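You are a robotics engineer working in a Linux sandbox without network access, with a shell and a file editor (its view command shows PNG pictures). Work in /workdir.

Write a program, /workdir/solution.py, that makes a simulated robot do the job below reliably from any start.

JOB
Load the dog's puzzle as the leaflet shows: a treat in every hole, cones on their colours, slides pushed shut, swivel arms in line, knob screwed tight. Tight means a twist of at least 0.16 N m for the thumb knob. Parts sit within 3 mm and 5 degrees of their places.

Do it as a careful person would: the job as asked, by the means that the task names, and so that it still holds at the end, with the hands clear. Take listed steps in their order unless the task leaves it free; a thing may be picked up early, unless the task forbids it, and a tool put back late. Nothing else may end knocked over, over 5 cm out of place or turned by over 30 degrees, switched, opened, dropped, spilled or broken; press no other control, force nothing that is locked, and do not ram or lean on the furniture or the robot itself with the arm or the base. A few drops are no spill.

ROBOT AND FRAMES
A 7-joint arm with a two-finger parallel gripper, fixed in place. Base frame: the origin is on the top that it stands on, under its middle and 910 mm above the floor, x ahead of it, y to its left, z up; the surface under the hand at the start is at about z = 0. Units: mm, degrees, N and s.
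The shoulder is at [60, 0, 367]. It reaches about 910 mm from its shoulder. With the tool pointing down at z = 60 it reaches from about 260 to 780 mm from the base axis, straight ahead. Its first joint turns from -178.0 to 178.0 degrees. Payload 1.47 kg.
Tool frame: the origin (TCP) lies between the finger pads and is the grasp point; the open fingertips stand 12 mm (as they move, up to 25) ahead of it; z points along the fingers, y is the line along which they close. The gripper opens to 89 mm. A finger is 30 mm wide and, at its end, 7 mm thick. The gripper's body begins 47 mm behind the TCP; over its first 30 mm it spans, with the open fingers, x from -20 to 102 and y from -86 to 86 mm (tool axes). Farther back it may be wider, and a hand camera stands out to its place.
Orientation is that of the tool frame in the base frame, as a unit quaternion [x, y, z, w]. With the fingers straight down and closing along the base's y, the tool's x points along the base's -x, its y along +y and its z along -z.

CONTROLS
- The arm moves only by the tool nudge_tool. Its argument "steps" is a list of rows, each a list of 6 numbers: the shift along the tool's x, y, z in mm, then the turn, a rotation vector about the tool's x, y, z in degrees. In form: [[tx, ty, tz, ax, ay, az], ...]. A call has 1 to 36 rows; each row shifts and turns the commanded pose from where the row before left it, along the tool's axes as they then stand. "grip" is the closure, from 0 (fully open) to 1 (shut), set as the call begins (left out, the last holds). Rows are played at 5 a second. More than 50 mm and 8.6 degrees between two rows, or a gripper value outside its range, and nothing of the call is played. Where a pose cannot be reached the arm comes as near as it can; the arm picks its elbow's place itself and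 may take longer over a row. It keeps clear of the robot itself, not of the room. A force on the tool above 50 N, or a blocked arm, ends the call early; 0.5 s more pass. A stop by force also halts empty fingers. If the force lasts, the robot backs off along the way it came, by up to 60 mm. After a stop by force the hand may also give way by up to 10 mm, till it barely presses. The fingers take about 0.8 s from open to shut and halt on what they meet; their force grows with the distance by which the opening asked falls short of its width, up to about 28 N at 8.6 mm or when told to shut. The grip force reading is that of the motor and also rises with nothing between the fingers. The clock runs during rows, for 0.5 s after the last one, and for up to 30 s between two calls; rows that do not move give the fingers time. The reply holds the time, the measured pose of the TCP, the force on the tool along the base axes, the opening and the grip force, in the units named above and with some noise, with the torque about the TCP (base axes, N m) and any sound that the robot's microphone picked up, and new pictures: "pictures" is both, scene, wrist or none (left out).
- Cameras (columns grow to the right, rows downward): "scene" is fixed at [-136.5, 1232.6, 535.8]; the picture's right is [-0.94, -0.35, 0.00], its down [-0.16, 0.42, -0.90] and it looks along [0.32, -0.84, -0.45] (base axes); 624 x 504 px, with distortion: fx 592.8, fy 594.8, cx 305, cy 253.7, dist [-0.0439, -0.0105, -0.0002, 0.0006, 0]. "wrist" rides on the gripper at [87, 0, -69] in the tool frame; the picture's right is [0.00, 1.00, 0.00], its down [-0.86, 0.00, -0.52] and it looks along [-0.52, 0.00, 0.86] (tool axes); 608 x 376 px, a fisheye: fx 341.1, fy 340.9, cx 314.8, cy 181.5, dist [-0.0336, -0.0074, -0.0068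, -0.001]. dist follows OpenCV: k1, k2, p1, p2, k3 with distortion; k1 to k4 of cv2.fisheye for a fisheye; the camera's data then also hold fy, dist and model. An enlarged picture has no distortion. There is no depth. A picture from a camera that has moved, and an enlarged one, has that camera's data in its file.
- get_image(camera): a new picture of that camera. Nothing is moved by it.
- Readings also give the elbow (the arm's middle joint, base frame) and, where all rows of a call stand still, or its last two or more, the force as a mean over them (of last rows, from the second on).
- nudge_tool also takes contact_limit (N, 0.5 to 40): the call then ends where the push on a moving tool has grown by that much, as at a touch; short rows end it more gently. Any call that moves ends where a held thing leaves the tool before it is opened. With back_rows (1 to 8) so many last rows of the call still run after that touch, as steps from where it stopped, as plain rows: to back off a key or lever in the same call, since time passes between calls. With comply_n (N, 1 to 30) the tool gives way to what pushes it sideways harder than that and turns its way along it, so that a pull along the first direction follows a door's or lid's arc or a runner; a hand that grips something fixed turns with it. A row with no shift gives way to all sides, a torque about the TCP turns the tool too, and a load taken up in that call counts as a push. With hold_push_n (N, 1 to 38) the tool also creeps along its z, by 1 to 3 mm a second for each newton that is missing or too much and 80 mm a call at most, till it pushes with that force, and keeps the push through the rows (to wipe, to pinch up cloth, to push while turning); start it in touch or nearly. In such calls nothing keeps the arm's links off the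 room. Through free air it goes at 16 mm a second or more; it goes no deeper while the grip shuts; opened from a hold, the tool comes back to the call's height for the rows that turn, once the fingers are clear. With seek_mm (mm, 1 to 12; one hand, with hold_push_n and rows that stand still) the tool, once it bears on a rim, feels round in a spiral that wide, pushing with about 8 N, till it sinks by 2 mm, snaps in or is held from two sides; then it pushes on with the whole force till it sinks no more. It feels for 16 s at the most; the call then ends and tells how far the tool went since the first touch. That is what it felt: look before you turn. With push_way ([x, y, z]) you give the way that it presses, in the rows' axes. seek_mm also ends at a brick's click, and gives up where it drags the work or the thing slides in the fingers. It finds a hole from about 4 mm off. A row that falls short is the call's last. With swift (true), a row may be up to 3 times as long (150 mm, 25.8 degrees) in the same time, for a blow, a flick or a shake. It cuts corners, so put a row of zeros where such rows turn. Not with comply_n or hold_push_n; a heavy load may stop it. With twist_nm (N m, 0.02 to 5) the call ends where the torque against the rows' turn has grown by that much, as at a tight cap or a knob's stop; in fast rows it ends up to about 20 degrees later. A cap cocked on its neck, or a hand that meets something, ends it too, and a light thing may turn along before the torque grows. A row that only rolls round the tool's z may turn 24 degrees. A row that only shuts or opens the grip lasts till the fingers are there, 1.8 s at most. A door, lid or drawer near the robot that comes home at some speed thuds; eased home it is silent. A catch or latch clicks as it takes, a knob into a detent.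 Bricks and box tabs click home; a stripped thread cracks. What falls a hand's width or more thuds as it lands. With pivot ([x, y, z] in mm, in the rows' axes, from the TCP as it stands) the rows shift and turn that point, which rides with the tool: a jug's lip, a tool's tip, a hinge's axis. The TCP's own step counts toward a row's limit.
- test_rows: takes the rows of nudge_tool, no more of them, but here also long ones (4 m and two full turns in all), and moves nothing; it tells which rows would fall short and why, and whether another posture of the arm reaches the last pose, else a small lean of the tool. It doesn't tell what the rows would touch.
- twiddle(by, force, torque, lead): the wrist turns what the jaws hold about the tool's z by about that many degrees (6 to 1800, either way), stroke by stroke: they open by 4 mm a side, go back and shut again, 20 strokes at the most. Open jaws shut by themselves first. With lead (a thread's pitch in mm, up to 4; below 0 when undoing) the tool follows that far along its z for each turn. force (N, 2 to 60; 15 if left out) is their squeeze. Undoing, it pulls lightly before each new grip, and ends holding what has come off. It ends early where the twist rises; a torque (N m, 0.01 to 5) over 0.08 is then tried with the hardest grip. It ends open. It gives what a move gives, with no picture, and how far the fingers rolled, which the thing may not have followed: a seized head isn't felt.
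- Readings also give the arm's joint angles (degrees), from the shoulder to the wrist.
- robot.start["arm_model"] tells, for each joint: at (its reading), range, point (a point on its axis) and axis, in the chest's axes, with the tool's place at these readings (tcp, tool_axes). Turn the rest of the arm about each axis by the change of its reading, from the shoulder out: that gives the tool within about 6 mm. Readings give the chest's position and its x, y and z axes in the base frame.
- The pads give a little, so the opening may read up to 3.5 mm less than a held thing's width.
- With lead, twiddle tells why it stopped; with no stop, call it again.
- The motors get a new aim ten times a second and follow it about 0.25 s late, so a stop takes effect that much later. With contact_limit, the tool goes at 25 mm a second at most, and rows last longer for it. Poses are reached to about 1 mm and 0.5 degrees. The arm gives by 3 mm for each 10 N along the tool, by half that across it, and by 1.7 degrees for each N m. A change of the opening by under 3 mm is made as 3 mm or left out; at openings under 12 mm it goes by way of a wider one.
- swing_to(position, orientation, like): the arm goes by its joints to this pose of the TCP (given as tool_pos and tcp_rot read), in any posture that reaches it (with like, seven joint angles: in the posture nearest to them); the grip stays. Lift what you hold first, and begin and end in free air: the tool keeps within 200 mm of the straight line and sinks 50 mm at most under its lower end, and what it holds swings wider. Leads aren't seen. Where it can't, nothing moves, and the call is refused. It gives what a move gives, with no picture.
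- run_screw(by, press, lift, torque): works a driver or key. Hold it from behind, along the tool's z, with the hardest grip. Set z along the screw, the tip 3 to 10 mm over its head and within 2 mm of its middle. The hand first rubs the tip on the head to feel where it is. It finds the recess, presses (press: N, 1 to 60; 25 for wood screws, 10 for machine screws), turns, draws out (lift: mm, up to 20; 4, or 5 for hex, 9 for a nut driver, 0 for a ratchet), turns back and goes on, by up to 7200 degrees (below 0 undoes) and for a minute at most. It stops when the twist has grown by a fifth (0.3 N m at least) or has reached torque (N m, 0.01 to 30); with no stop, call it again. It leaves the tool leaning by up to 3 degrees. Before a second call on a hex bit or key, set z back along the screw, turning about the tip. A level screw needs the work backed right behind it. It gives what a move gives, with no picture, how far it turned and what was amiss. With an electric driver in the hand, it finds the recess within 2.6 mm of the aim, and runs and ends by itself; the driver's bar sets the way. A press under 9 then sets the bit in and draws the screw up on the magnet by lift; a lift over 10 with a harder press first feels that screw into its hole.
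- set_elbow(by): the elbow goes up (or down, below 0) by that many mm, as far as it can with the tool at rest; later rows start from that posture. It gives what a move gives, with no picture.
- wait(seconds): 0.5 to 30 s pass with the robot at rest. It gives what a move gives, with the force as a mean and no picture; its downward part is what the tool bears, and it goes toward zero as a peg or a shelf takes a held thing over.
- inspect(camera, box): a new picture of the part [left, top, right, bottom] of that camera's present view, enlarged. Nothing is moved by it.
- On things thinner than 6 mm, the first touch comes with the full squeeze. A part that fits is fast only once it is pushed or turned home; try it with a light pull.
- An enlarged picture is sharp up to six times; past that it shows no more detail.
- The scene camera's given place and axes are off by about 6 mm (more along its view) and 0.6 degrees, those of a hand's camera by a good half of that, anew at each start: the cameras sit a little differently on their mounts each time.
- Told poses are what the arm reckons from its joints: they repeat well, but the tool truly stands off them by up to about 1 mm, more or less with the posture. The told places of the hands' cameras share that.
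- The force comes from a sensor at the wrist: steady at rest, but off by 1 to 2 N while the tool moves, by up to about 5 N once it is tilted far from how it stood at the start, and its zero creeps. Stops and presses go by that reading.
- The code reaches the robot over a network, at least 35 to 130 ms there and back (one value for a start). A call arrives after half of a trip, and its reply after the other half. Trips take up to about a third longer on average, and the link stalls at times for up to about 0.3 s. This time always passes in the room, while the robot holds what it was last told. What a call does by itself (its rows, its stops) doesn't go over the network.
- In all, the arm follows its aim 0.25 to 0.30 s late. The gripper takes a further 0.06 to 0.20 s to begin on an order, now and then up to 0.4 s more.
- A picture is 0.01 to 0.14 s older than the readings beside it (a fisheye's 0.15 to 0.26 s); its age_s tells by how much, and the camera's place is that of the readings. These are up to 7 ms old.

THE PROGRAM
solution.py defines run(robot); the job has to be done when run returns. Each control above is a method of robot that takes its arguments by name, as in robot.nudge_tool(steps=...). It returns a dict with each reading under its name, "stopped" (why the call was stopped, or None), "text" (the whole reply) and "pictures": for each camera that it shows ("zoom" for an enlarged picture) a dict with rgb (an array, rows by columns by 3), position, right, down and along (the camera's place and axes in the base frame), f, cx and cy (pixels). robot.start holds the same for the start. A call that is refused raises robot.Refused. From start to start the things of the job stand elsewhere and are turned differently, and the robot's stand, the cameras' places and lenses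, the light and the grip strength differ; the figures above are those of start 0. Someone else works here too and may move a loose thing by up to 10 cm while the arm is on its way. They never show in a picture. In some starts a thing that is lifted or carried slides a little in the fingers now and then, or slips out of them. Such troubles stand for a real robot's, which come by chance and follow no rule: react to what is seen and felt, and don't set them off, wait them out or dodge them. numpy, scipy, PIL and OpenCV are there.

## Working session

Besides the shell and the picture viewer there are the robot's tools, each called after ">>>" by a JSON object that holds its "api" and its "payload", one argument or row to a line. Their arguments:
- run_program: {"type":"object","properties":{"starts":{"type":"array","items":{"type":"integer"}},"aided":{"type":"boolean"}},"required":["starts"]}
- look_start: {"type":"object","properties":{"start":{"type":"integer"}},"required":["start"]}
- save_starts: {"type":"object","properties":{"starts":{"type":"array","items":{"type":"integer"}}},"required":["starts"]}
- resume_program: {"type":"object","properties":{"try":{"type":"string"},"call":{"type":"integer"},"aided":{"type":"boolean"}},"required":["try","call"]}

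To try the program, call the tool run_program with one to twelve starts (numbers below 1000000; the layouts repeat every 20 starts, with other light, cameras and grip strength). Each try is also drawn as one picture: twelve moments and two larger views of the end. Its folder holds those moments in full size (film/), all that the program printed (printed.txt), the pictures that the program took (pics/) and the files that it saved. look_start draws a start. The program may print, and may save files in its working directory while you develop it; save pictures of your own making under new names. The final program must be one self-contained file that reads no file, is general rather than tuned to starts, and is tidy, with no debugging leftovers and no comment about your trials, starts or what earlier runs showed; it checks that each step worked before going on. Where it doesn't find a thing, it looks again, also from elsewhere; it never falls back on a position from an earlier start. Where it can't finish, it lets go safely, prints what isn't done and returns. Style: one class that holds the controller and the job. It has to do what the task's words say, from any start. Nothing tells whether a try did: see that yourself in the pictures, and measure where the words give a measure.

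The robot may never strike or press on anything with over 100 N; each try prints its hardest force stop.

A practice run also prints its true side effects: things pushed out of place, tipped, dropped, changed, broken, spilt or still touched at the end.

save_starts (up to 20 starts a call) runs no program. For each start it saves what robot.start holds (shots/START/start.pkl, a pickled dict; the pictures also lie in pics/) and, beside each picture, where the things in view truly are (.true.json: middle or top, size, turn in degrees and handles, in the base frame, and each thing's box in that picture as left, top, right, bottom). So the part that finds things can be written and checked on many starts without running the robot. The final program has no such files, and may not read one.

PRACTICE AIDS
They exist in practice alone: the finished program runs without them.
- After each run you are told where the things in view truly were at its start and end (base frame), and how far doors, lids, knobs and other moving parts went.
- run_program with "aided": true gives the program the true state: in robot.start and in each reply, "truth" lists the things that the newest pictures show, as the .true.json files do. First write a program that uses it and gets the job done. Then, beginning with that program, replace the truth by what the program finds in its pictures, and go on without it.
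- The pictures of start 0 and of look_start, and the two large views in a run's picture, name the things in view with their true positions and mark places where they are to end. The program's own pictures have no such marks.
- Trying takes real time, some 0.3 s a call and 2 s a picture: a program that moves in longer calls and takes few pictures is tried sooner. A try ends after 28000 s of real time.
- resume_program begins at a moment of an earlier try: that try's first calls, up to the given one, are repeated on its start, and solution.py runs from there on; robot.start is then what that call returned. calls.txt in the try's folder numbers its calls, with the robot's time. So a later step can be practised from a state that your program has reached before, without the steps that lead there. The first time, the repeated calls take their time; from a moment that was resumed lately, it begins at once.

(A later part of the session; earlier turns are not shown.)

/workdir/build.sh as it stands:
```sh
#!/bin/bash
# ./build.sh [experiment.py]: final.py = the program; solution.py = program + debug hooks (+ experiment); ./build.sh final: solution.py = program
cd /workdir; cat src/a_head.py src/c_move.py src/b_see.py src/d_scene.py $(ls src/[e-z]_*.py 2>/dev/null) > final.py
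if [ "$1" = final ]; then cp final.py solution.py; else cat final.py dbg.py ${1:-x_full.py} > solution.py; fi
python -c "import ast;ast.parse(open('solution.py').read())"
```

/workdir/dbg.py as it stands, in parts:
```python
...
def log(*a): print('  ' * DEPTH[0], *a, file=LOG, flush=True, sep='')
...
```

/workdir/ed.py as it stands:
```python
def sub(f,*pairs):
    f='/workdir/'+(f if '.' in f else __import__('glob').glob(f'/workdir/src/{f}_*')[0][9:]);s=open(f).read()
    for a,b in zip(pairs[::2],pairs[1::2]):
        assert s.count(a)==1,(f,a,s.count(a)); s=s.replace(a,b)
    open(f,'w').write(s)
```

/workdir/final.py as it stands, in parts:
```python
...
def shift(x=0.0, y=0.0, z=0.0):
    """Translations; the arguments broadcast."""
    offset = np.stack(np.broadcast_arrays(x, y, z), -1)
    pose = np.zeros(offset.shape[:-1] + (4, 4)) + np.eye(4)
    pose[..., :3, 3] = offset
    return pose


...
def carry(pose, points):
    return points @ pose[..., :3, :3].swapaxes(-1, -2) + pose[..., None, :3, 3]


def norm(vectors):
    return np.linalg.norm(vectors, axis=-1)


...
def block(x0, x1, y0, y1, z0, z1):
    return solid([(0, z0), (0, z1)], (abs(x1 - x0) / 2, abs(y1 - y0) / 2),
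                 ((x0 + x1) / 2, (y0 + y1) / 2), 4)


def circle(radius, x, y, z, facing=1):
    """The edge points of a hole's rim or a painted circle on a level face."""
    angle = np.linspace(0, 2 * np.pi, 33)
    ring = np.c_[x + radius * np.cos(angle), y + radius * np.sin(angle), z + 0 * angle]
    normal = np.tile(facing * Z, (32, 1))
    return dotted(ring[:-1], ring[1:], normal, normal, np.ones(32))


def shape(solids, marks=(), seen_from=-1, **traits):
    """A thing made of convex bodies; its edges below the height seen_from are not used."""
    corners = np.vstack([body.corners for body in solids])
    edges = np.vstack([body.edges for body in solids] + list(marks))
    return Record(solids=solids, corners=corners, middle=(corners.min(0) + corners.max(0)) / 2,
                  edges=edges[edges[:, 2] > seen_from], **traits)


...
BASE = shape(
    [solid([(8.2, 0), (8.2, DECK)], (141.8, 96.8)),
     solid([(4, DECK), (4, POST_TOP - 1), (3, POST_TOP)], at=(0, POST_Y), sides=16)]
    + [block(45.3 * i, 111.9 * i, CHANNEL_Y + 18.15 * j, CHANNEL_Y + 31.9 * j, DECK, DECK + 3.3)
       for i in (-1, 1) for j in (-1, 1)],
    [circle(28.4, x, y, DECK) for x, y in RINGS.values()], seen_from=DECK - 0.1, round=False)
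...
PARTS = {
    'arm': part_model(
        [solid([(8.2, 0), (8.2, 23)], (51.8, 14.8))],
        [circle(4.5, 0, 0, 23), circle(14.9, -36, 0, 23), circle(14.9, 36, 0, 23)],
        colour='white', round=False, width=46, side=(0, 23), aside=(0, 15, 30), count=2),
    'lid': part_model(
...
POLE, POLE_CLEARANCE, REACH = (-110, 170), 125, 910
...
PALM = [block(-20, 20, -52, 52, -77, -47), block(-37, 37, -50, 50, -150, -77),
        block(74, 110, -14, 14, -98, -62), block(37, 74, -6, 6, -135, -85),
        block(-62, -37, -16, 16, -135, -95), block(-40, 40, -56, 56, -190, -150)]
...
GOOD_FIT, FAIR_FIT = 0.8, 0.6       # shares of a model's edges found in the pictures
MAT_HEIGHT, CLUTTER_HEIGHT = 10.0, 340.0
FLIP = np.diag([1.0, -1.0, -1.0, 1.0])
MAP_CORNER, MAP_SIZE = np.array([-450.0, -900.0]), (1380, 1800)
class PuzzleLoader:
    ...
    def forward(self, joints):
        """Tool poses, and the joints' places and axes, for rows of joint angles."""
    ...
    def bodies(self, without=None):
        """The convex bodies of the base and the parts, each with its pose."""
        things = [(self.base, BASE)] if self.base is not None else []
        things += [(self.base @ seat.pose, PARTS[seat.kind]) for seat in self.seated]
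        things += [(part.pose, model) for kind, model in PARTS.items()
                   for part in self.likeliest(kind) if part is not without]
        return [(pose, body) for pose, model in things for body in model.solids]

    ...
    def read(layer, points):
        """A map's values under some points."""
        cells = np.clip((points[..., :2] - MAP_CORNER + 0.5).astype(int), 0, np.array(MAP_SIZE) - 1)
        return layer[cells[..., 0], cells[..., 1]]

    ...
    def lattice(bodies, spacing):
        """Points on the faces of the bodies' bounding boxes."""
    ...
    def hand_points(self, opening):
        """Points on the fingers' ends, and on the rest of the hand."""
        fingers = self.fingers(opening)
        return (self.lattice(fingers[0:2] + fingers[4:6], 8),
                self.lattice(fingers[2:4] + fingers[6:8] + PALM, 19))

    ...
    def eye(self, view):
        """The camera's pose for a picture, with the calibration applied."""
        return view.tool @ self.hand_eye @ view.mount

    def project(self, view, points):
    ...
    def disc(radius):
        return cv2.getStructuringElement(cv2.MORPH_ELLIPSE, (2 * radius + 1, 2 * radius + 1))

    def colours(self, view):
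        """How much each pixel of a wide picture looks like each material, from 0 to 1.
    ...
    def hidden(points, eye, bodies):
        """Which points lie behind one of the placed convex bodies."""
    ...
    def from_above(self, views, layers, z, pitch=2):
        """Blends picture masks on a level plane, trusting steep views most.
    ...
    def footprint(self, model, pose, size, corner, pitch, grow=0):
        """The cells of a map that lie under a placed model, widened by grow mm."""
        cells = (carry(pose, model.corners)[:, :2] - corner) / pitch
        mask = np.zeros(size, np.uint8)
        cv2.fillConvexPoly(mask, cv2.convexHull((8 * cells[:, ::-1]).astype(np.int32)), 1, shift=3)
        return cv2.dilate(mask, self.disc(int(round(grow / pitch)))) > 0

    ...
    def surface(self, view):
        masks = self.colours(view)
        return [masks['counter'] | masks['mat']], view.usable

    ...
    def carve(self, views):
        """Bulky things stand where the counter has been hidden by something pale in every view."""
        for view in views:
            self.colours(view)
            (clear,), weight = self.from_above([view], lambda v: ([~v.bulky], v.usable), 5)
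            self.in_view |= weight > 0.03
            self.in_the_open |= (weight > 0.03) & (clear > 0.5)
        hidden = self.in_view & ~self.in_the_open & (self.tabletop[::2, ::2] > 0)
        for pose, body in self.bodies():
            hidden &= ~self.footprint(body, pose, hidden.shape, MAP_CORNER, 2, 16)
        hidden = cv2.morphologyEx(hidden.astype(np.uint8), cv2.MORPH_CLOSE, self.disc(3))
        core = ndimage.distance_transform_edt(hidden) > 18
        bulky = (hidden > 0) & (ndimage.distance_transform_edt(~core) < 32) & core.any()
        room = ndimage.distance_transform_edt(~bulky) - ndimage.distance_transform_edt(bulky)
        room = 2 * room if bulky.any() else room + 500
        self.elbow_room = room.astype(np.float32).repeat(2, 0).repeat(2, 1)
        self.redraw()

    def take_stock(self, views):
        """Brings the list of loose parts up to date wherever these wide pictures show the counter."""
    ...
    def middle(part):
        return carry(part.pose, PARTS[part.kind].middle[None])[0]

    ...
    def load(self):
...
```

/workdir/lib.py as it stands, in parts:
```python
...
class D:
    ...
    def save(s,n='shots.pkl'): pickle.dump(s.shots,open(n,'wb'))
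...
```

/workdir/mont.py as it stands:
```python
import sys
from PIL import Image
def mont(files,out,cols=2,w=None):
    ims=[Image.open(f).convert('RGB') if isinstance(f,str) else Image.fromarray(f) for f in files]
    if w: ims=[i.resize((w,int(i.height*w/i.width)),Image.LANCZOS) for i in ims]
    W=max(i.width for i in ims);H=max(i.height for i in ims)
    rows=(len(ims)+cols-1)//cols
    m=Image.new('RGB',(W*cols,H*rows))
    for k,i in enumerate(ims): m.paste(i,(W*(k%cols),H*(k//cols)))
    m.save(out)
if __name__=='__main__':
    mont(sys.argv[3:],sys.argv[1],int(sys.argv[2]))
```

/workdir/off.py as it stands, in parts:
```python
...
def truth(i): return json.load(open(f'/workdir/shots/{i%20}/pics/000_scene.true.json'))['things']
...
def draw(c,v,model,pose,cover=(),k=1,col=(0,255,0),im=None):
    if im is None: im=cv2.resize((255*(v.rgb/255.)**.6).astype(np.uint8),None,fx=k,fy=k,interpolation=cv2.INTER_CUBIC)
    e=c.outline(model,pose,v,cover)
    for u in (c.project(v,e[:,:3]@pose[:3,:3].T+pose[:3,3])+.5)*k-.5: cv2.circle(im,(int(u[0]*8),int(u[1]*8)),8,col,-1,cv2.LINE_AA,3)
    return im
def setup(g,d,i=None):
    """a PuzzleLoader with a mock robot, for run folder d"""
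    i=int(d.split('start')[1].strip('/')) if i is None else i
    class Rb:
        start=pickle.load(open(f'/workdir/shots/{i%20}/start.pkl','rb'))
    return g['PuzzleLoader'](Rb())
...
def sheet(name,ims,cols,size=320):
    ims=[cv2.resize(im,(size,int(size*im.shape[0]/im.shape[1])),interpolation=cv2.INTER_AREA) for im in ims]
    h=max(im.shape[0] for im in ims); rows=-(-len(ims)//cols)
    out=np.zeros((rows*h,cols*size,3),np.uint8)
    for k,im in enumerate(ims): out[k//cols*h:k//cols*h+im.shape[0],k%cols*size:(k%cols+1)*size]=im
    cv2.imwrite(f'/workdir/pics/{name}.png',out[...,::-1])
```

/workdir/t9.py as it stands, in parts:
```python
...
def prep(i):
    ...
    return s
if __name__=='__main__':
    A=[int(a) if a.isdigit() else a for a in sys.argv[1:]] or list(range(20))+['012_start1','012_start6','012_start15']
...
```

```bash
cd /workdir && ./build.sh && cat > t17.py <<'EOF'
"""bulky maps over a mosaic: t17.py layouts/runs"""
from t9 import *
def job(i):
    c,V=prep(i);c.take_stock(V)
    maps,w=c.from_above(V,lambda v:(list(np.moveaxis((v.rgb/255.)**.7,2,0)),v.usable),0)
    im=(255*np.moveaxis(maps,0,2)).clip(0,255).astype(np.uint8).copy()
    hid=c.in_view&~c.in_the_open&(c.tabletop[::2,::2]>0)
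    im[hid]=im[hid]*.6+np.array([100,0,100])
    b=(c.elbow_room[::2,::2]<=0).astype(np.uint8)
    cv2.drawContours(im,cv2.findContours(b,cv2.RETR_LIST,1)[0],-1,(255,0,0),2)
    cv2.drawContours(im,cv2.findContours(c.tabletop[::2,::2].copy(),cv2.RETR_LIST,1)[0],-1,(0,255,255),1)
    for p in c.loose:
        u=((c.middle(p)[:2]-MAP_CORNER)/2).astype(int);cv2.circle(im,(int(u[1]),int(u[0])),7,(0,255,0) if p.merit>1.3 else (255,255,0),1)
    im=im[::-1,::-1].copy();cv2.putText(im,str(i),(5,40),0,1.2,(255,255,0),2)
    return im
if __name__=='__main__':
    A=[int(a) if a.isdigit() else a for a in sys.argv[1:]]
    sheet('a',Pool(2).map(job,A),2 if len(A)<5 else 3,760 if len(A)<5 else 600)
EOF
python t17.py 013_start18 013_start0 013_start9 013_start7
```

```text
(no output)
```

View /workdir/pics/a.png

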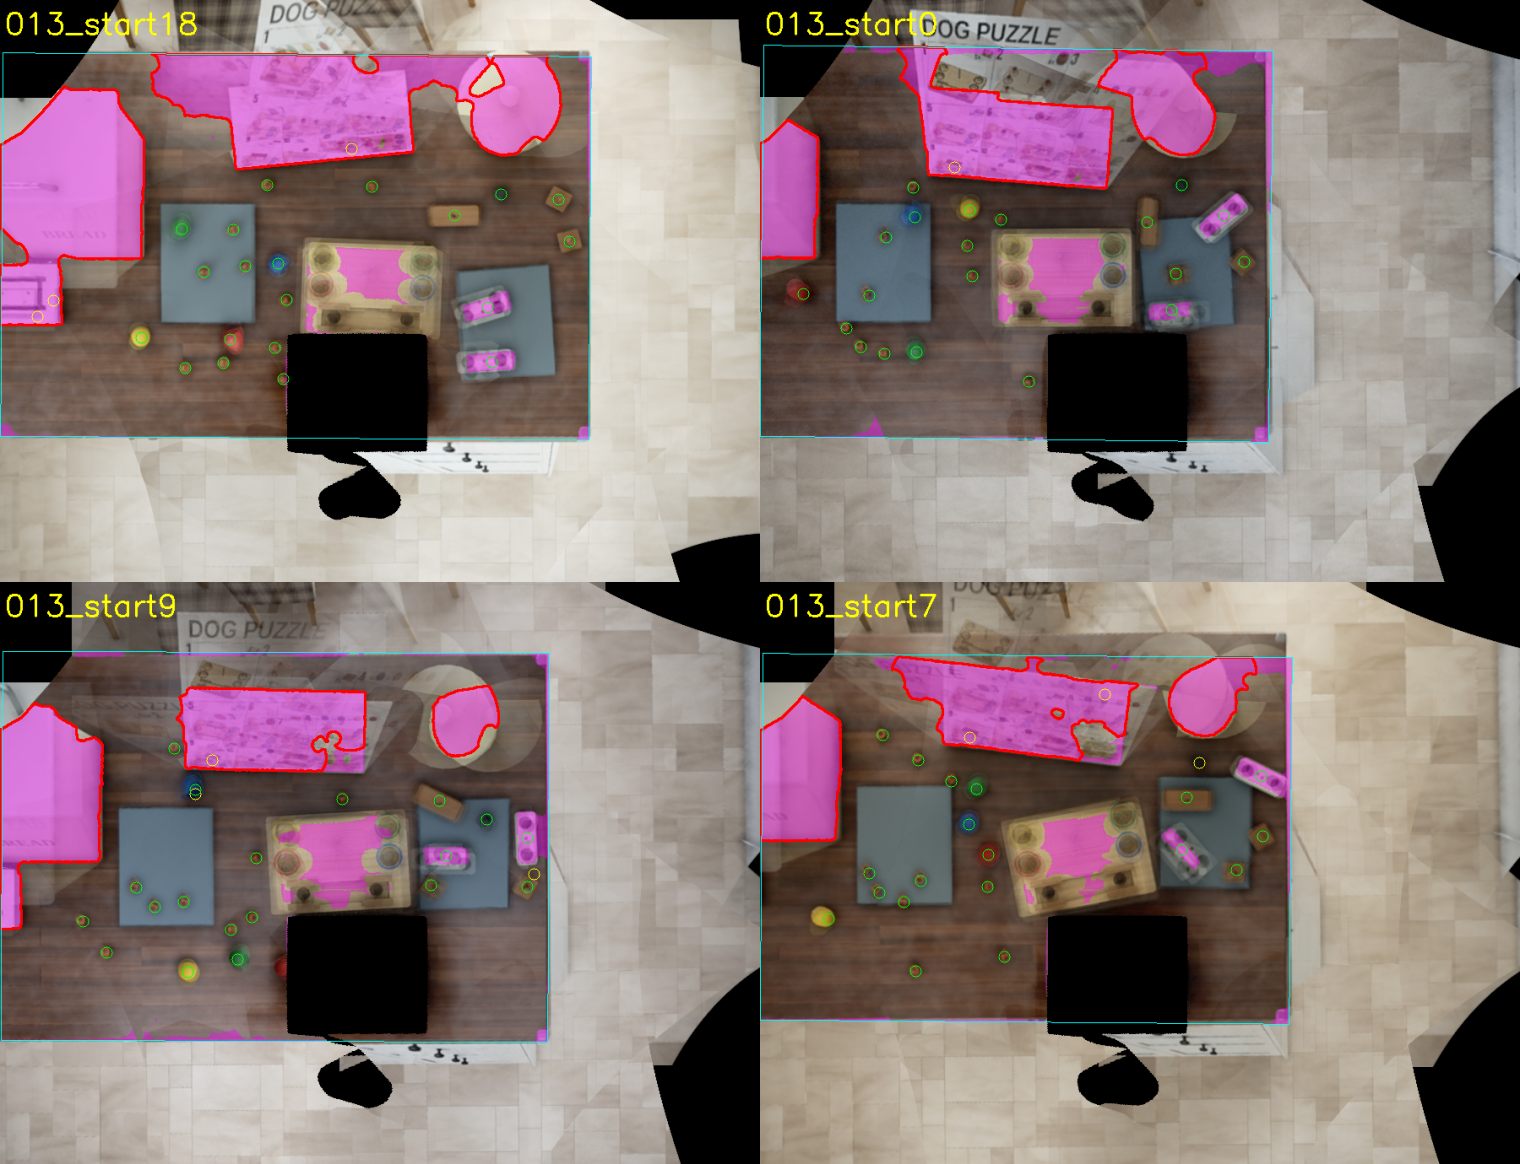

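```bash
cd /workdir && python - <<'EOF'
from ed import sub
sub('d','''        """Bulky things stand where the counter has been hidden by something pale in every view."""
        for view in views:
            self.colours(view)
            (clear,), weight = self.from_above([view], lambda v: ([~v.bulky], v.usable), 5)
''','''        """Bulky things stand where none of the pictures so far has shown the counter."""
        for view in views:
            (clear,), weight = self.from_above([view], self.surface, 5)
''','''        for pose, body in self.bodies():
            hidden &= ~self.footprint(body, pose, hidden.shape, MAP_CORNER, 2, 16)
''','''        known = [(self.base, BASE)] + [(part.pose, PARTS[part.kind]) for part in self.loose
                                       if part.merit > CREDIBLE]
        for pose, model in known:
            hidden &= ~self.footprint(model, pose, hidden.shape, MAP_CORNER, 2, 10)
''','''        bulky = (hidden > 0) & (ndimage.distance_transform_edt(~core) < 32) & core.any()
''','''        bulky = hidden * (ndimage.distance_transform_edt(~core) < 32) * core.any()
        bulky = ndimage.binary_fill_holes(cv2.morphologyEx(bulky, cv2.MORPH_CLOSE, self.disc(22)))
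''','''        return [masks['counter'] | masks['mat']], view.usable''','''        return [(masks['counter'] | masks['mat']) & ~view.bulky], view.usable''')
sub('a','MAT_HEIGHT, CLUTTER','CREDIBLE = 1.35                     # the merit from which a sighting is taken for a real part\nMAT_HEIGHT, CLUTTER')
EOF
./build.sh && python t17.py 013_start18 013_start0 013_start9 013_start7
```

```text
(no output)
```

View /workdir/pics/a.png

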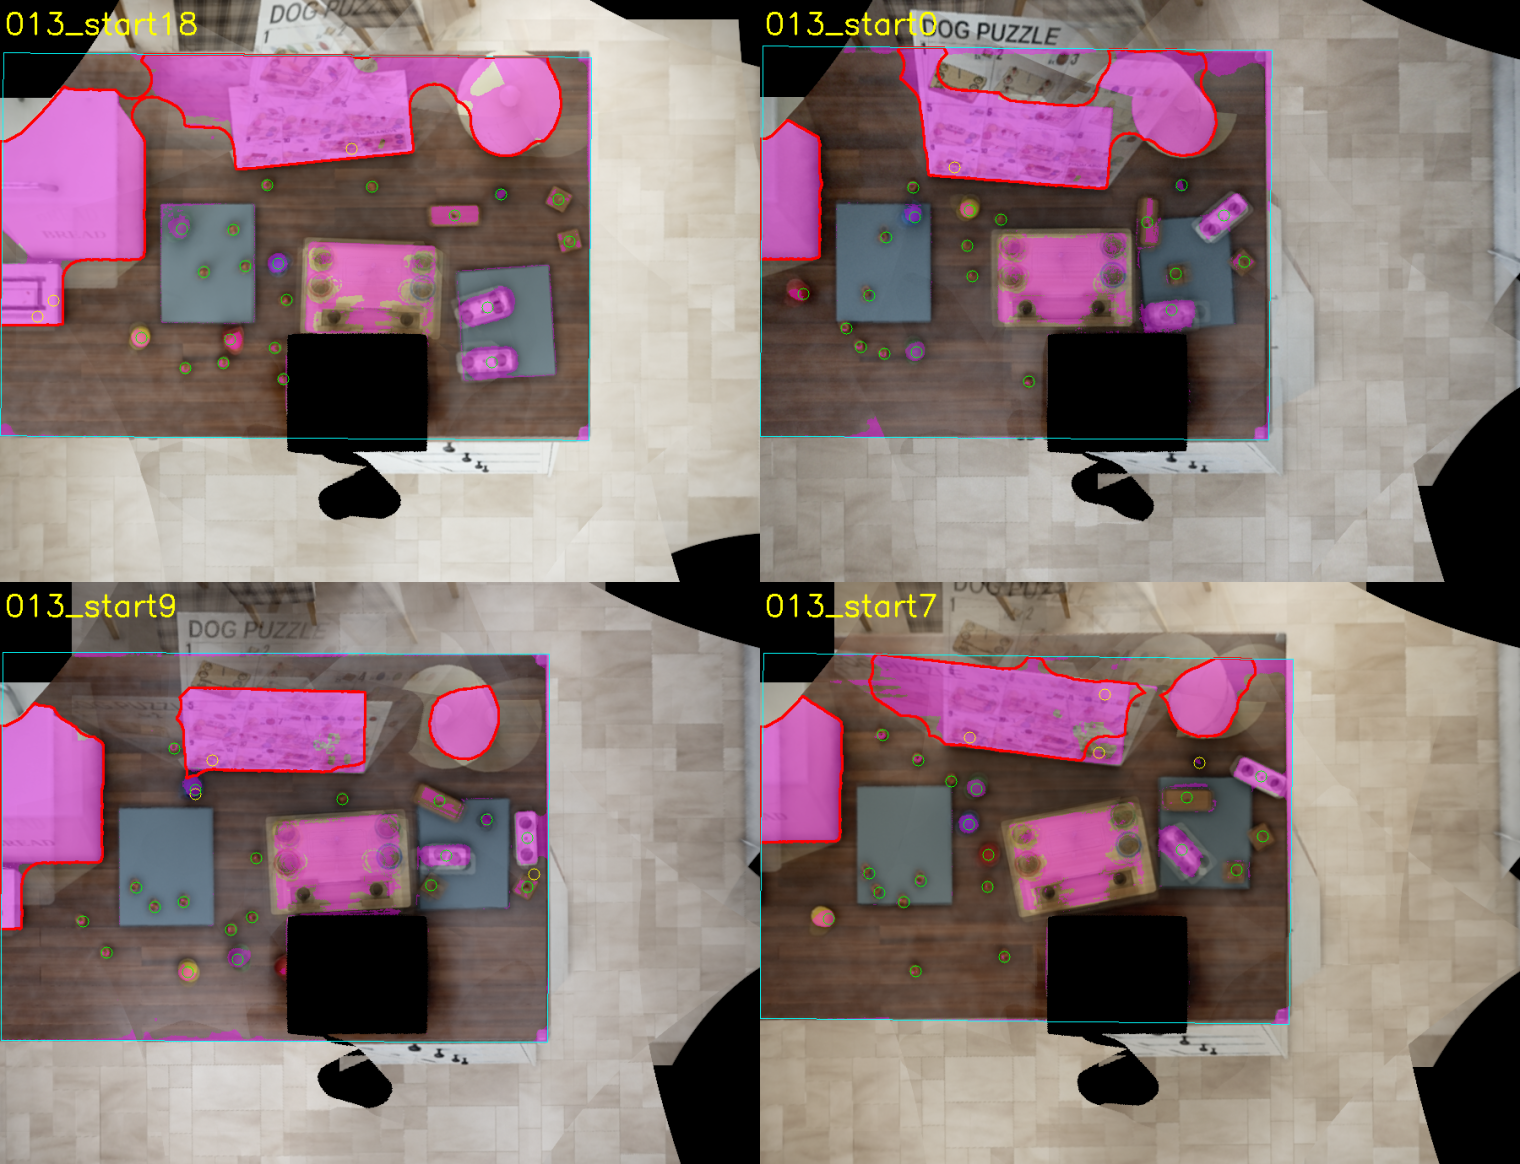

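```bash
cd /workdir && python - <<'EOF'
from ed import sub
sub('b','''            pale = cv2.morphologyEx(view.masks['pale'].astype(np.uint8), cv2.MORPH_OPEN, self.disc(2))
            view.bulky = cv2.morphologyEx(pale, cv2.MORPH_CLOSE, self.disc(9)) > 0
''','''            surface = (view.masks['counter'] | view.masks['mat']).astype(np.uint8)
            labels, _ = ndimage.label(cv2.morphologyEx(surface, cv2.MORPH_CLOSE, self.disc(1)))
            view.surface = (labels > 0) & (np.bincount(labels.ravel())[labels] > 8000)
''','''                'pale': ((bright > 1.0) & (red < 1.7 * green) & (red > 0.8 * green)
                         & (green < 5 * blue) & (blue < 1.25 * green)),
''','')
sub('d','''        masks = self.colours(view)
        return [(masks['counter'] | masks['mat']) & ~view.bulky], view.usable''','''        self.colours(view)
        return [view.surface], view.usable''')
EOF
./build.sh && cat > t18.py <<'EOF'
from t9 import *
c,V=prep('013_start9');print([t for t in truth(9) if 'red' in t['name']])
p=np.array([t['centre'] for t in truth(9) if 'red' in t['name']],float)
ims=[]
for v in V:
    u=c.project(v,p)[0];c.colours(v)
    if 0<u[0]<608 and 0<u[1]<376:
        im=(255*(v.rgb/255.)**.7).astype(np.uint8);im[~v.usable]//=2;im[v.masks['red']]=(255,0,255);cv2.circle(im,(int(u[0]),int(u[1])),25,(0,255,0),1);ims.append(im)
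sheet('a',ims,3,500)
EOF
python t18.py
```

```text
[{'name': 'red cone', 'centre': [16.0, 231.0, 25.0], 'size': [42.0, 42.0, 50.0], 'yaw': -124.0, 'tilt': 0, 'foot_top_z': [0.0, 50.0], 'box': [349, 260, 373, 291]}]
```

View /workdir/pics/a.png

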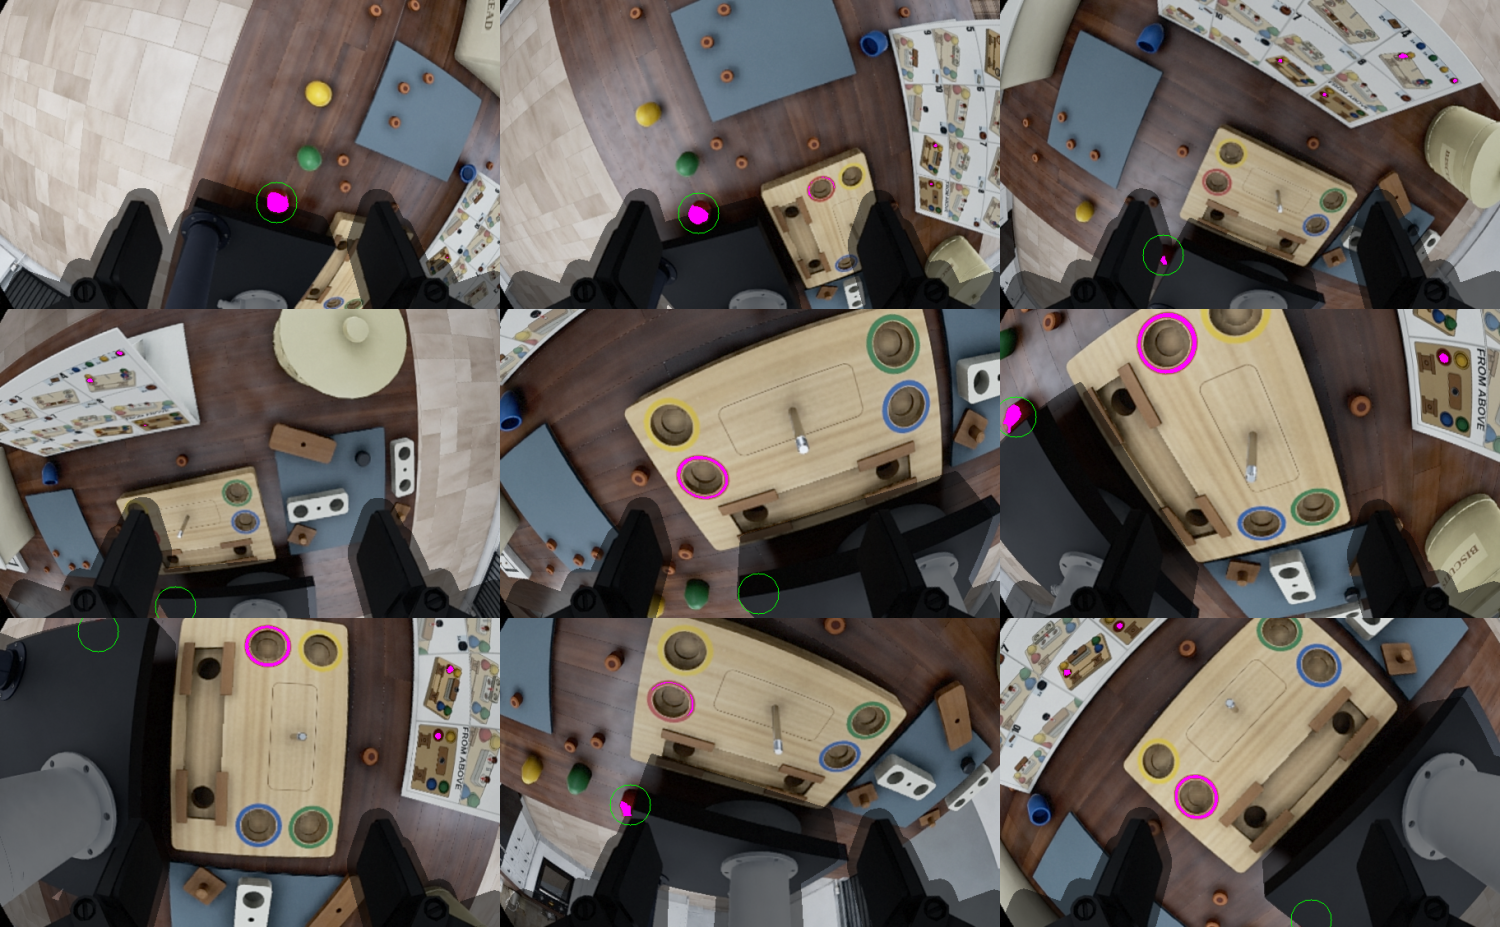

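```bash
cd /workdir; cat > t18.py <<'EOF'
from t9 import *
c,V=prep('013_start9')
p=np.array([t['centre'] for t in truth(9) if 'red' in t['name']],float)
ims=[]
plate=shape([block(-140,135,-110,216,60,100)])
for v in V:
    u=c.project(v,p)[0];c.colours(v)
    if 0<u[0]<608 and 0<u[1]<340:
        k=4;im=cv2.resize((255*(v.rgb/255.)**.4).astype(np.uint8),None,fx=k,fy=k,interpolation=cv2.INTER_CUBIC)
        v.hand=[];draw(c,v,plate,np.eye(4),k=k,im=im);draw(c,v,PARTS['red'],shift(16,231,0),k=k,im=im,col=(255,255,0))
        x,y=int(np.clip(u[0]*k,400,608*k-400)),int(np.clip(u[1]*k,300,376*k-300));ims.append(im[y-300:y+300,x-400:x+400])
sheet('a',ims[:6],3,500)
EOF
python t18.py
```

```text
(no output)
```

View /workdir/pics/a.png

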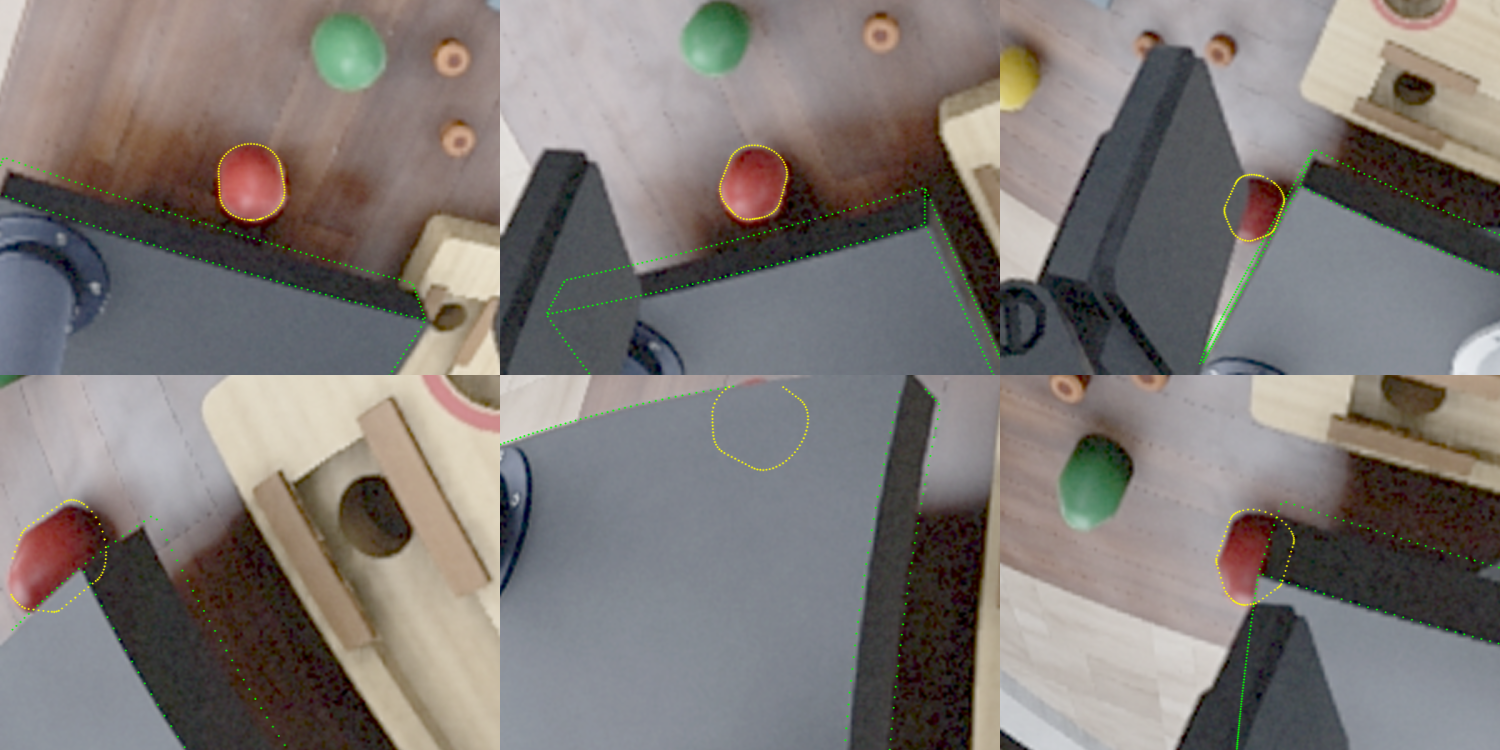

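```bash
cd /workdir && grep -h -A1 '!!' runs/01[23]*/log.txt | cut -c1-220 | grep -v '^--' | uniq | head -50; sed -n 395,425p runs/013_start0/log.txt | cut -c1-200
```

```text
    !! swing_to refused [245.9 -54.5 264.5] [ -43.5  -53.4   -0.1  169.2   23.7   75.6 -120.7] it found no way there; nothing moved
    travel failed <[245.9 -54.5 264.5] y68.9 t25.0>
      !! swing_to refused [271.9 290.3 294.4] [ 57.5 -32.4  -4.6 158.   -1.2  36.4  -6.4] it found no way there; nothing moved
      travel failed <[267.6 287.9  93.5] y45.8 t35.4>
      !! swing_to refused [271.9 290.3 294.4] [ 57.5 -32.4  -4.6 158.   -1.2  36.4  -6.4] it found no way there; nothing moved
      travel failed <[267.1 299.3  93.5] y-29.2 t35.4>
      !! swing_to refused [271.9 290.3 294.4] [ 57.5 -32.4  -4.6 158.   -1.2  36.4  -6.4] it found no way there; nothing moved
      travel failed <[270.8 302.4  93.5] y-59.3 t35.4>
      !! swing_to refused [271.9 290.3 294.4] [ 57.5 -32.4  -4.6 158.   -1.2  36.4  -6.4] it found no way there; nothing moved
      travel failed <[265.4 294.7  93.5] y0.8 t35.4>
      !! swing_to refused [271.9 290.3 194.4] [ 57.9 -15.5  -4.7 165.4   2.4  12.2  -9.5] it found no way there; nothing moved
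      travel failed <[284.2 293.1  93.5] y-179.3 t35.3>
      !! swing_to refused [271.9 290.3 244.4] [ 57.4 -25.6  -4.6 162.6  -0.3  25.   -7.3] it found no way there; nothing moved
      travel failed <[275.6 303.3  93.5] y-89.3 t35.4>
      !! swing_to refused [271.9 290.3 244.4] [ 57.4 -25.6  -4.6 162.6  -0.3  25.   -7.3] it found no way there; nothing moved
      travel failed <[274.  284.6  93.5] y90.8 t35.3>
      !! swing_to refused [271.9 290.3 294.4] [ 57.5 -32.4  -4.6 158.   -1.2  36.4  -6.4] it found no way there; nothing moved
      travel failed <[267.6 287.9  93.5] y45.8 t35.4>
    !! swing_to refused [ 156.4 -141.3  351.1] [ -79.8  -40.8   -4.5  149.1   17.8   99.9 -143.9] it found no way there; nothing moved
    travel failed <[ 194.9 -116.4   83.2] y-85.5 t30.0>
    !! swing_to refused [ 153.9 -140.9  351. ] [ -81.1  -40.9   -4.   149.2   17.7  100.3 -144.7] it found no way there; nothing moved
    travel failed <[ 194.9 -116.5   83.7] y-85.5 t30.0>
      !! swing_to refused [326.   96.2 405.8] [  3.4 -41.4  -0.  141.3  20.2  80.9  86.2] it found no way there; nothing moved
      travel failed <[326.   96.2 155.8] y-86.2 t20.0>
    !! swing_to refused [237.2 -28.7 264.3] [ -38.5  -57.    -0.2  170.5   22.7   78.9 -122.6] it found no way there; nothing moved
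    travel failed <[237.2 -28.7 264.3] y77.2 t25.0>
    !! swing_to refused [ 48.6 537.9  73.4] [ 95.6  35.2  -1.1 116.6 -46.3  26.3 -73.3] it found no way there; nothing moved
    travel failed <[ 48.6 537.9  73.4] y-150.3 t21.4>
    !! swing_to refused [ 47.5 538.9  73.6] [ 98.   39.3  -0.5 107.  -32.4  41.7 -55.9] it found no way there; nothing moved
    travel failed <[ 47.5 538.9  73.6] y179.5 t21.5>
    >line_up red cone arr(1, 4, 4) @682.2 #495
      fit see_base [v128] 0.89 d[ 0.3 -0.2 -0.2 -0.  -0.  -0.1]
      see_base  -> True (0.1)
      fit see_base [v129] 0.95 d[-0.8  0.3  0.  -0.  -0.   0. ]
      see_base  -> True (0.1)
      fit see_held [v130] 0.93 d[ 1.   0.9  0.5  2.8 -1.2  0. ]
      see_held  -> True (0.1)
      best_put {cost=0} -> arr(1, 4, 4) (0.0)
    <line_up -> arr(1, 4, 4) (0.4)
    . #509 nudge_tool g=-1.00 [271.1, 287.9, 75.7] F[1.9, -0.2, -0.6] w41.5 17.4N stopped in row 5: the force on the tool changed by as much as was asked; the commanded pose now lies on the ro  
    lower <[270.4 287.3  67.4] y60.6 t26.9> 1 -> False (0.0)
    best_put {cost=0} -> arr(1, 4, 4) (0.0)
    >line_up red cone arr(1, 4, 4) @701.6 #510
      fit see_base [v131] 0.96 d[ 0.1  0.  -0.  -0.  -0.   0. ]
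      see_base  -> True (0.1)
      fit see_held [v132] 0.72 d[ 1.7  3.   1.8  6.1 -3.4  0. ]
      fit see_held [v132] 0.71 d[ 0.5  1.1  6.   6.4 -3.6  0. ]
      fit see_held [v132] 0.77 d[-0.5 -1.   1.  -2.6  1.5  0. ]
      see_held  -> True (0.1)
      best_put {cost=0} -> arr(1, 4, 4) (0.0)
    <line_up -> None (0.2)
    best_put {cost=0} -> arr(1, 4, 4) (0.0)
    >line_up red cone arr(1, 4, 4) @703.7 #514
      fit see_base [v133] 0.90 d[-0.1 -0.1 -0.1 -0.  -0.   0. ]
      see_base  -> True (0.1)
      fit see_held [v134] 0.59 d[-0.2 -0.7  0.  -0.4  0.3  0. ]
      fit see_held [v134] 0.60 d[ 0.6  1.7 -2.3  4.2 -2.3  0. ]
      fit see_held [v134] 0.58 d[ 0.7  0.8  0.9 -2.1  1.2 -0. ]
      fit see_held [v134] 0.93 d[-1.4 -2.6 -0.7 -4.7  2.6 -0.1]
      see_held  -> True (0.1)
      best_put {cost=0} -> arr(1, 4, 4) (0.0)
```

```bash
cd /workdir; python - <<'EOF'
import pickle,numpy as np
s=pickle.load(open('shots/0/start.pkl','rb'));m=s['arm_model'];print(m)
EOF
```

```text
{'at': [39.92, 3.43, 7.05, 109.9, -0.49, 66.71, -132.88], 'range': [[-175.0, 175.0], [-116.0, 118.0], [-175.0, 175.0], [-3.0, 181.0], [-175.0, 175.0], [-95.0, 178.0], [-175.0, 175.0]], 'point': [[60.0, 0.0, 0.0], [60.0, 0.0, 0.0], [73.5, 11.3, 292.5], [109.2, 49.6, 289.4], [344.5, 302.2, 225.0], [344.5, 302.2, 225.0], [396.2, 357.9, 128.0]], 'axis': [[0.0, 0.0, 1.0], [-0.6418, 0.7669, 0.0], [0.0459, 0.0384, 0.9982], [-0.7309, 0.6825, 0.0074], [0.6247, 0.6732, -0.3957], [-0.7332, 0.68, -0.0005], [0.0002, -0.0006, -1.0]], 'slides': [False, False, False, False, False, False, False], 'tcp': [396.2, 357.8, -21.8], 'tool_axes': [[-1.0, -0.0007, -0.0002], [-0.0007, 1.0, -0.0006], [0.0002, -0.0006, -1.0]]}
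```

```bash
cd /workdir && head -c 1500 runs/013_start1/calls.txt; cat > t19.py <<'EOF'
from off import *
import re
exec(open('final.py').read());G=globals()
c=setup(G,'start0')
ref=[]
for f in glob.glob('runs/01*/log.txt'):
    for l in open(f):
        m=re.search(r'refused \[(.*?)\] \[(.*?)\]',l)
        if m: ref.append(np.array(m[2].split(),float))
ref=np.unique(np.round(ref),axis=0)
ok=np.array([pickle.load(open(f,'rb'))['state']['joint angles'] for f in glob.glob('runs/01[23]*/v*.pkl')])
np.save('pics/okj.npy',ok)
def seg(p,a,b):
    t=np.clip(((p-a[:,None])*(b-a)[:,None]).sum(-1)/((b-a)**2).sum(-1)[:,None],0,1)
    return norm(p-a[:,None]-t[...,None]*(b-a)[:,None]).min(1)
def feats(J):
    T,P,A=c.forward(J)
    cam=carry(T,c.lattice(PALM[2:4],15));hand=carry(T,np.vstack(c.hand_points(50)))
    f0=P[:,4]-A[:,4]*342
    back=P[:,3]
    return np.c_[seg(cam,f0,P[:,4]),seg(hand,P[:,1],P[:,2]),seg(hand,P[:,0]-300*Z,P[:,0]),norm(P[:,3,:2]-POLE),norm(f0[:,:2]-POLE),norm(P[:,2,:2]-POLE),f0[:,0],f0[:,2]]
for j,f in zip(ref,feats(ref)): print(j,f.round())
F=feats(ok);print(len(F));print(np.quantile(F,[0,.002,.01,.05],axis=0).round())
for k in range(3):
    for i in np.argsort(F[:,k])[:40:8]: print(k,ok[i].round(),F[i].round())
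for i in np.argsort(ok[:,1])[:40:5]: print('j2',ok[i].round(),F[i].round())
EOF
python t19.py
```

```text
1 1.1 s nudge_tool
2 1.9 s nudge_tool
3 5.6 s swing_to
4 6.8 s wait
5 6.8 s get_image
6 9.3 s swing_to
7 10.5 s wait
8 10.6 s get_image
9 12.2 s swing_to
10 13.4 s wait
11 13.5 s get_image
12 15.2 s swing_to
13 16.4 s wait
14 16.5 s get_image
15 18.9 s swing_to
16 20.1 s wait
17 20.2 s get_image
18 21.9 s swing_to
19 23.1 s wait
20 23.2 s get_image
21 25.6 s swing_to
22 26.8 s wait
23 26.9 s get_image
24 29.6 s swing_to
25 31.4 s swing_to
26 32.6 s wait
27 32.7 s get_image
28 34.3 s swing_to
29 35.5 s wait
30 35.5 s get_image
31 38.0 s swing_to
32 39.1 s wait
33 39.2 s get_image
34 40.8 s swing_to
35 42.0 s wait
36 42.1 s get_image
37 48.7 s swing_to
38 49.9 s wait
39 50.0 s get_image
40 52.6 s swing_to
41 53.8 s wait
42 53.9 s get_image
43 56.5 s swing_to
44 57.7 s wait
45 57.8 s get_image
46 60.4 s swing_to
47 61.5 s wait
48 61.6 s get_image
49 63.3 s swing_to
50 64.5 s wait
51 64.5 s get_image
52 67.8 s swing_to
53 69.0 s wait
54 69.0 s get_image
55 72.3 s swing_to
56 73.5 s wait
57 73.5 s get_image
58 89.2 s swing_to
59 90.4 s wait
60 90.5 s get_image
61 92.1 s inspect
62 94.0 s swing_to
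63 95.2 s wait
64 95.3 s get_image
65 97.6 s inspect
66 99.8 s nudge_tool
67 103.4 s swing_to
68 104.6 s wait
69 104.7 s inspect
70 105.6 s nudge_tool
71 107.4 s nudge_tool
72 109.3 s nudge_tool
73 110.3 s nudge_tool
74 111.8 s nudge_tool
75 112.9 s swing_to
76 114.8 s swing_to
77 115.9 s wait
78 116.0 s inspect
79 119.7 s nudge_tool
80 120.9 s wait
81 121.0 s inspect
82 121.1 s inspect
8[ -81.  -41.   -4.  149.   18.  100. -145.] [118. 120. 120. 144. 148. 141.  32. 696.]
[ -80.  -41.   -4.  149.   18.  100. -144.] [118. 119. 119. 141. 147. 138.  29. 696.]
[ -44.  -53.   -0.  169.   24.   76. -121.] [126. 128. 125.  38.  72.   8. -61. 655.]
[ -38.  -57.   -0.  170.   23.   79. -123.] [126. 116. 114.  36.  60.  30. -87. 642.]
[  3. -41.  -0. 141.  20.  81.  86.] [138. 221. 221. 179. 180. 181. -78. 699.]
[ 57. -26.  -5. 163.  -0.  25.  -7.] [159. 256. 256. 273. 257. 295.  56. 706.]
[ 58. -32.  -5. 158.  -1.  36.  -6.] [159. 261. 261. 290. 273. 314.  35. 705.]
[ 58. -16.  -5. 165.   2.  12. -10.] [158. 262. 261. 253. 246. 270.  88. 702.]
[ 76.  17.   1. 165.  -8. -18.  -4.] [159. 277. 243. 205. 223. 210. 109. 629.]
[ 96.  35.  -1. 117. -46.  26. -73.] [143. 438. 442. 154. 179. 152.  32. 613.]
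[ 98.  39.  -0. 107. -32.  42. -56.] [149. 440. 472. 148. 175. 145.  20. 605.]
2012
[[112. 117.  95. 129. 129.  84. -80. 441.]
 [112. 143. 100. 132. 133. 108. -44. 461.]
 [113. 157. 117. 141. 144. 118.   1. 496.]
 [117. 181. 149. 173. 184. 163.  36. 571.]]
0 [-44. -16.  -1. 169.   2.  18. 173.] [112. 225. 187. 210. 279. 159.  85. 698.]
0 [  46.   16.    3.  128.   -5.   26. -168.] [112. 403. 386. 271. 304. 253. 193. 679.]
0 [ 98.  43.  -1.  98. -17.  87. 165.] [113. 361. 357. 152. 180. 144.  19. 595.]
0 [ 48.  26.  -1. 116.   6.  28. 162.] [113. 447. 437. 290. 329. 266. 219. 656.]
0 [ -13.   25.    0.  135.   -0.   20. -161.] [113. 386. 332. 395. 464. 350. 297. 638.]
1 [ 51. -56.   2. 170. -21.  78. 121.] [126. 117. 114. 336. 312. 359. -59. 644.]
1 [ -12.  -48.    0.  167.   25.   71. -118.] [127. 150. 147. 132. 143. 132. -80. 670.]
1 [-20. -36.  -1. 176.  -6.  50. -17.] [158. 155. 138. 136. 182. 113.  -6. 685.]
1 [-22. -33.   0. 174.  -9.  46. -35.] [154. 160. 152. 143. 193. 114.  11. 690.]
1 [ -43.  -16.   -3.  163.    6.   52. -169.] [112. 162. 131. 211. 276. 160.  82. 705.]
2 [ -6.  -4.   0. 172.   8.  42.   3.] [159. 186.  95. 268. 333. 227. 170. 678.]
2 [ 21.  -4.   1. 170.  -4.  43.  -2.] [159. 190. 106. 256. 301. 233. 162. 680.]
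2 [ -78.  -14.   -4.  167.   24.   58. -159.] [114. 162. 116. 220. 277. 183.  61. 699.]
2 [ 19. -13.   2. 176.  12.  36.   9.] [158. 180. 123. 233. 269. 220. 116. 687.]
2 [ 32. -29.   0. 174.   8.  54.  13.] [158. 155. 127. 237. 235. 249.  34. 693.]
j2 [ 51. -56.   2. 170. -21.  78. 121.] [126. 117. 114. 336. 312. 359. -59. 644.]
j2 [ 63. -47.   1. 167. -25.  70. 118.] [128. 151. 148. 341. 313. 369.  -7. 671.]
j2 [  -4.  -40.    2.  163.   28.   66. -117.] [128. 179. 177. 160. 172. 158. -46. 689.]
j2 [-21. -37.   0. 177. -12.  46. -52.] [150. 148. 137. 130. 174. 108. -10. 682.]
j2 [-20. -36.  -0. 176.  -5.  50. -17.] [157. 155. 138. 134. 179. 111.  -7. 684.]
j2 [ 30. -35.   0. 172.  -6.  52. -26.] [156. 168. 159. 240. 232. 254.   0. 690.]
j2 [-10. -34.  19. 175.  18.  40.  84.] [139. 172. 158. 141. 161. 141.   1. 683.]
j2 [ 34. -33.   1. 175.  13.  44.  50.] [150. 159. 148. 245. 235. 261.  16. 689.]
```

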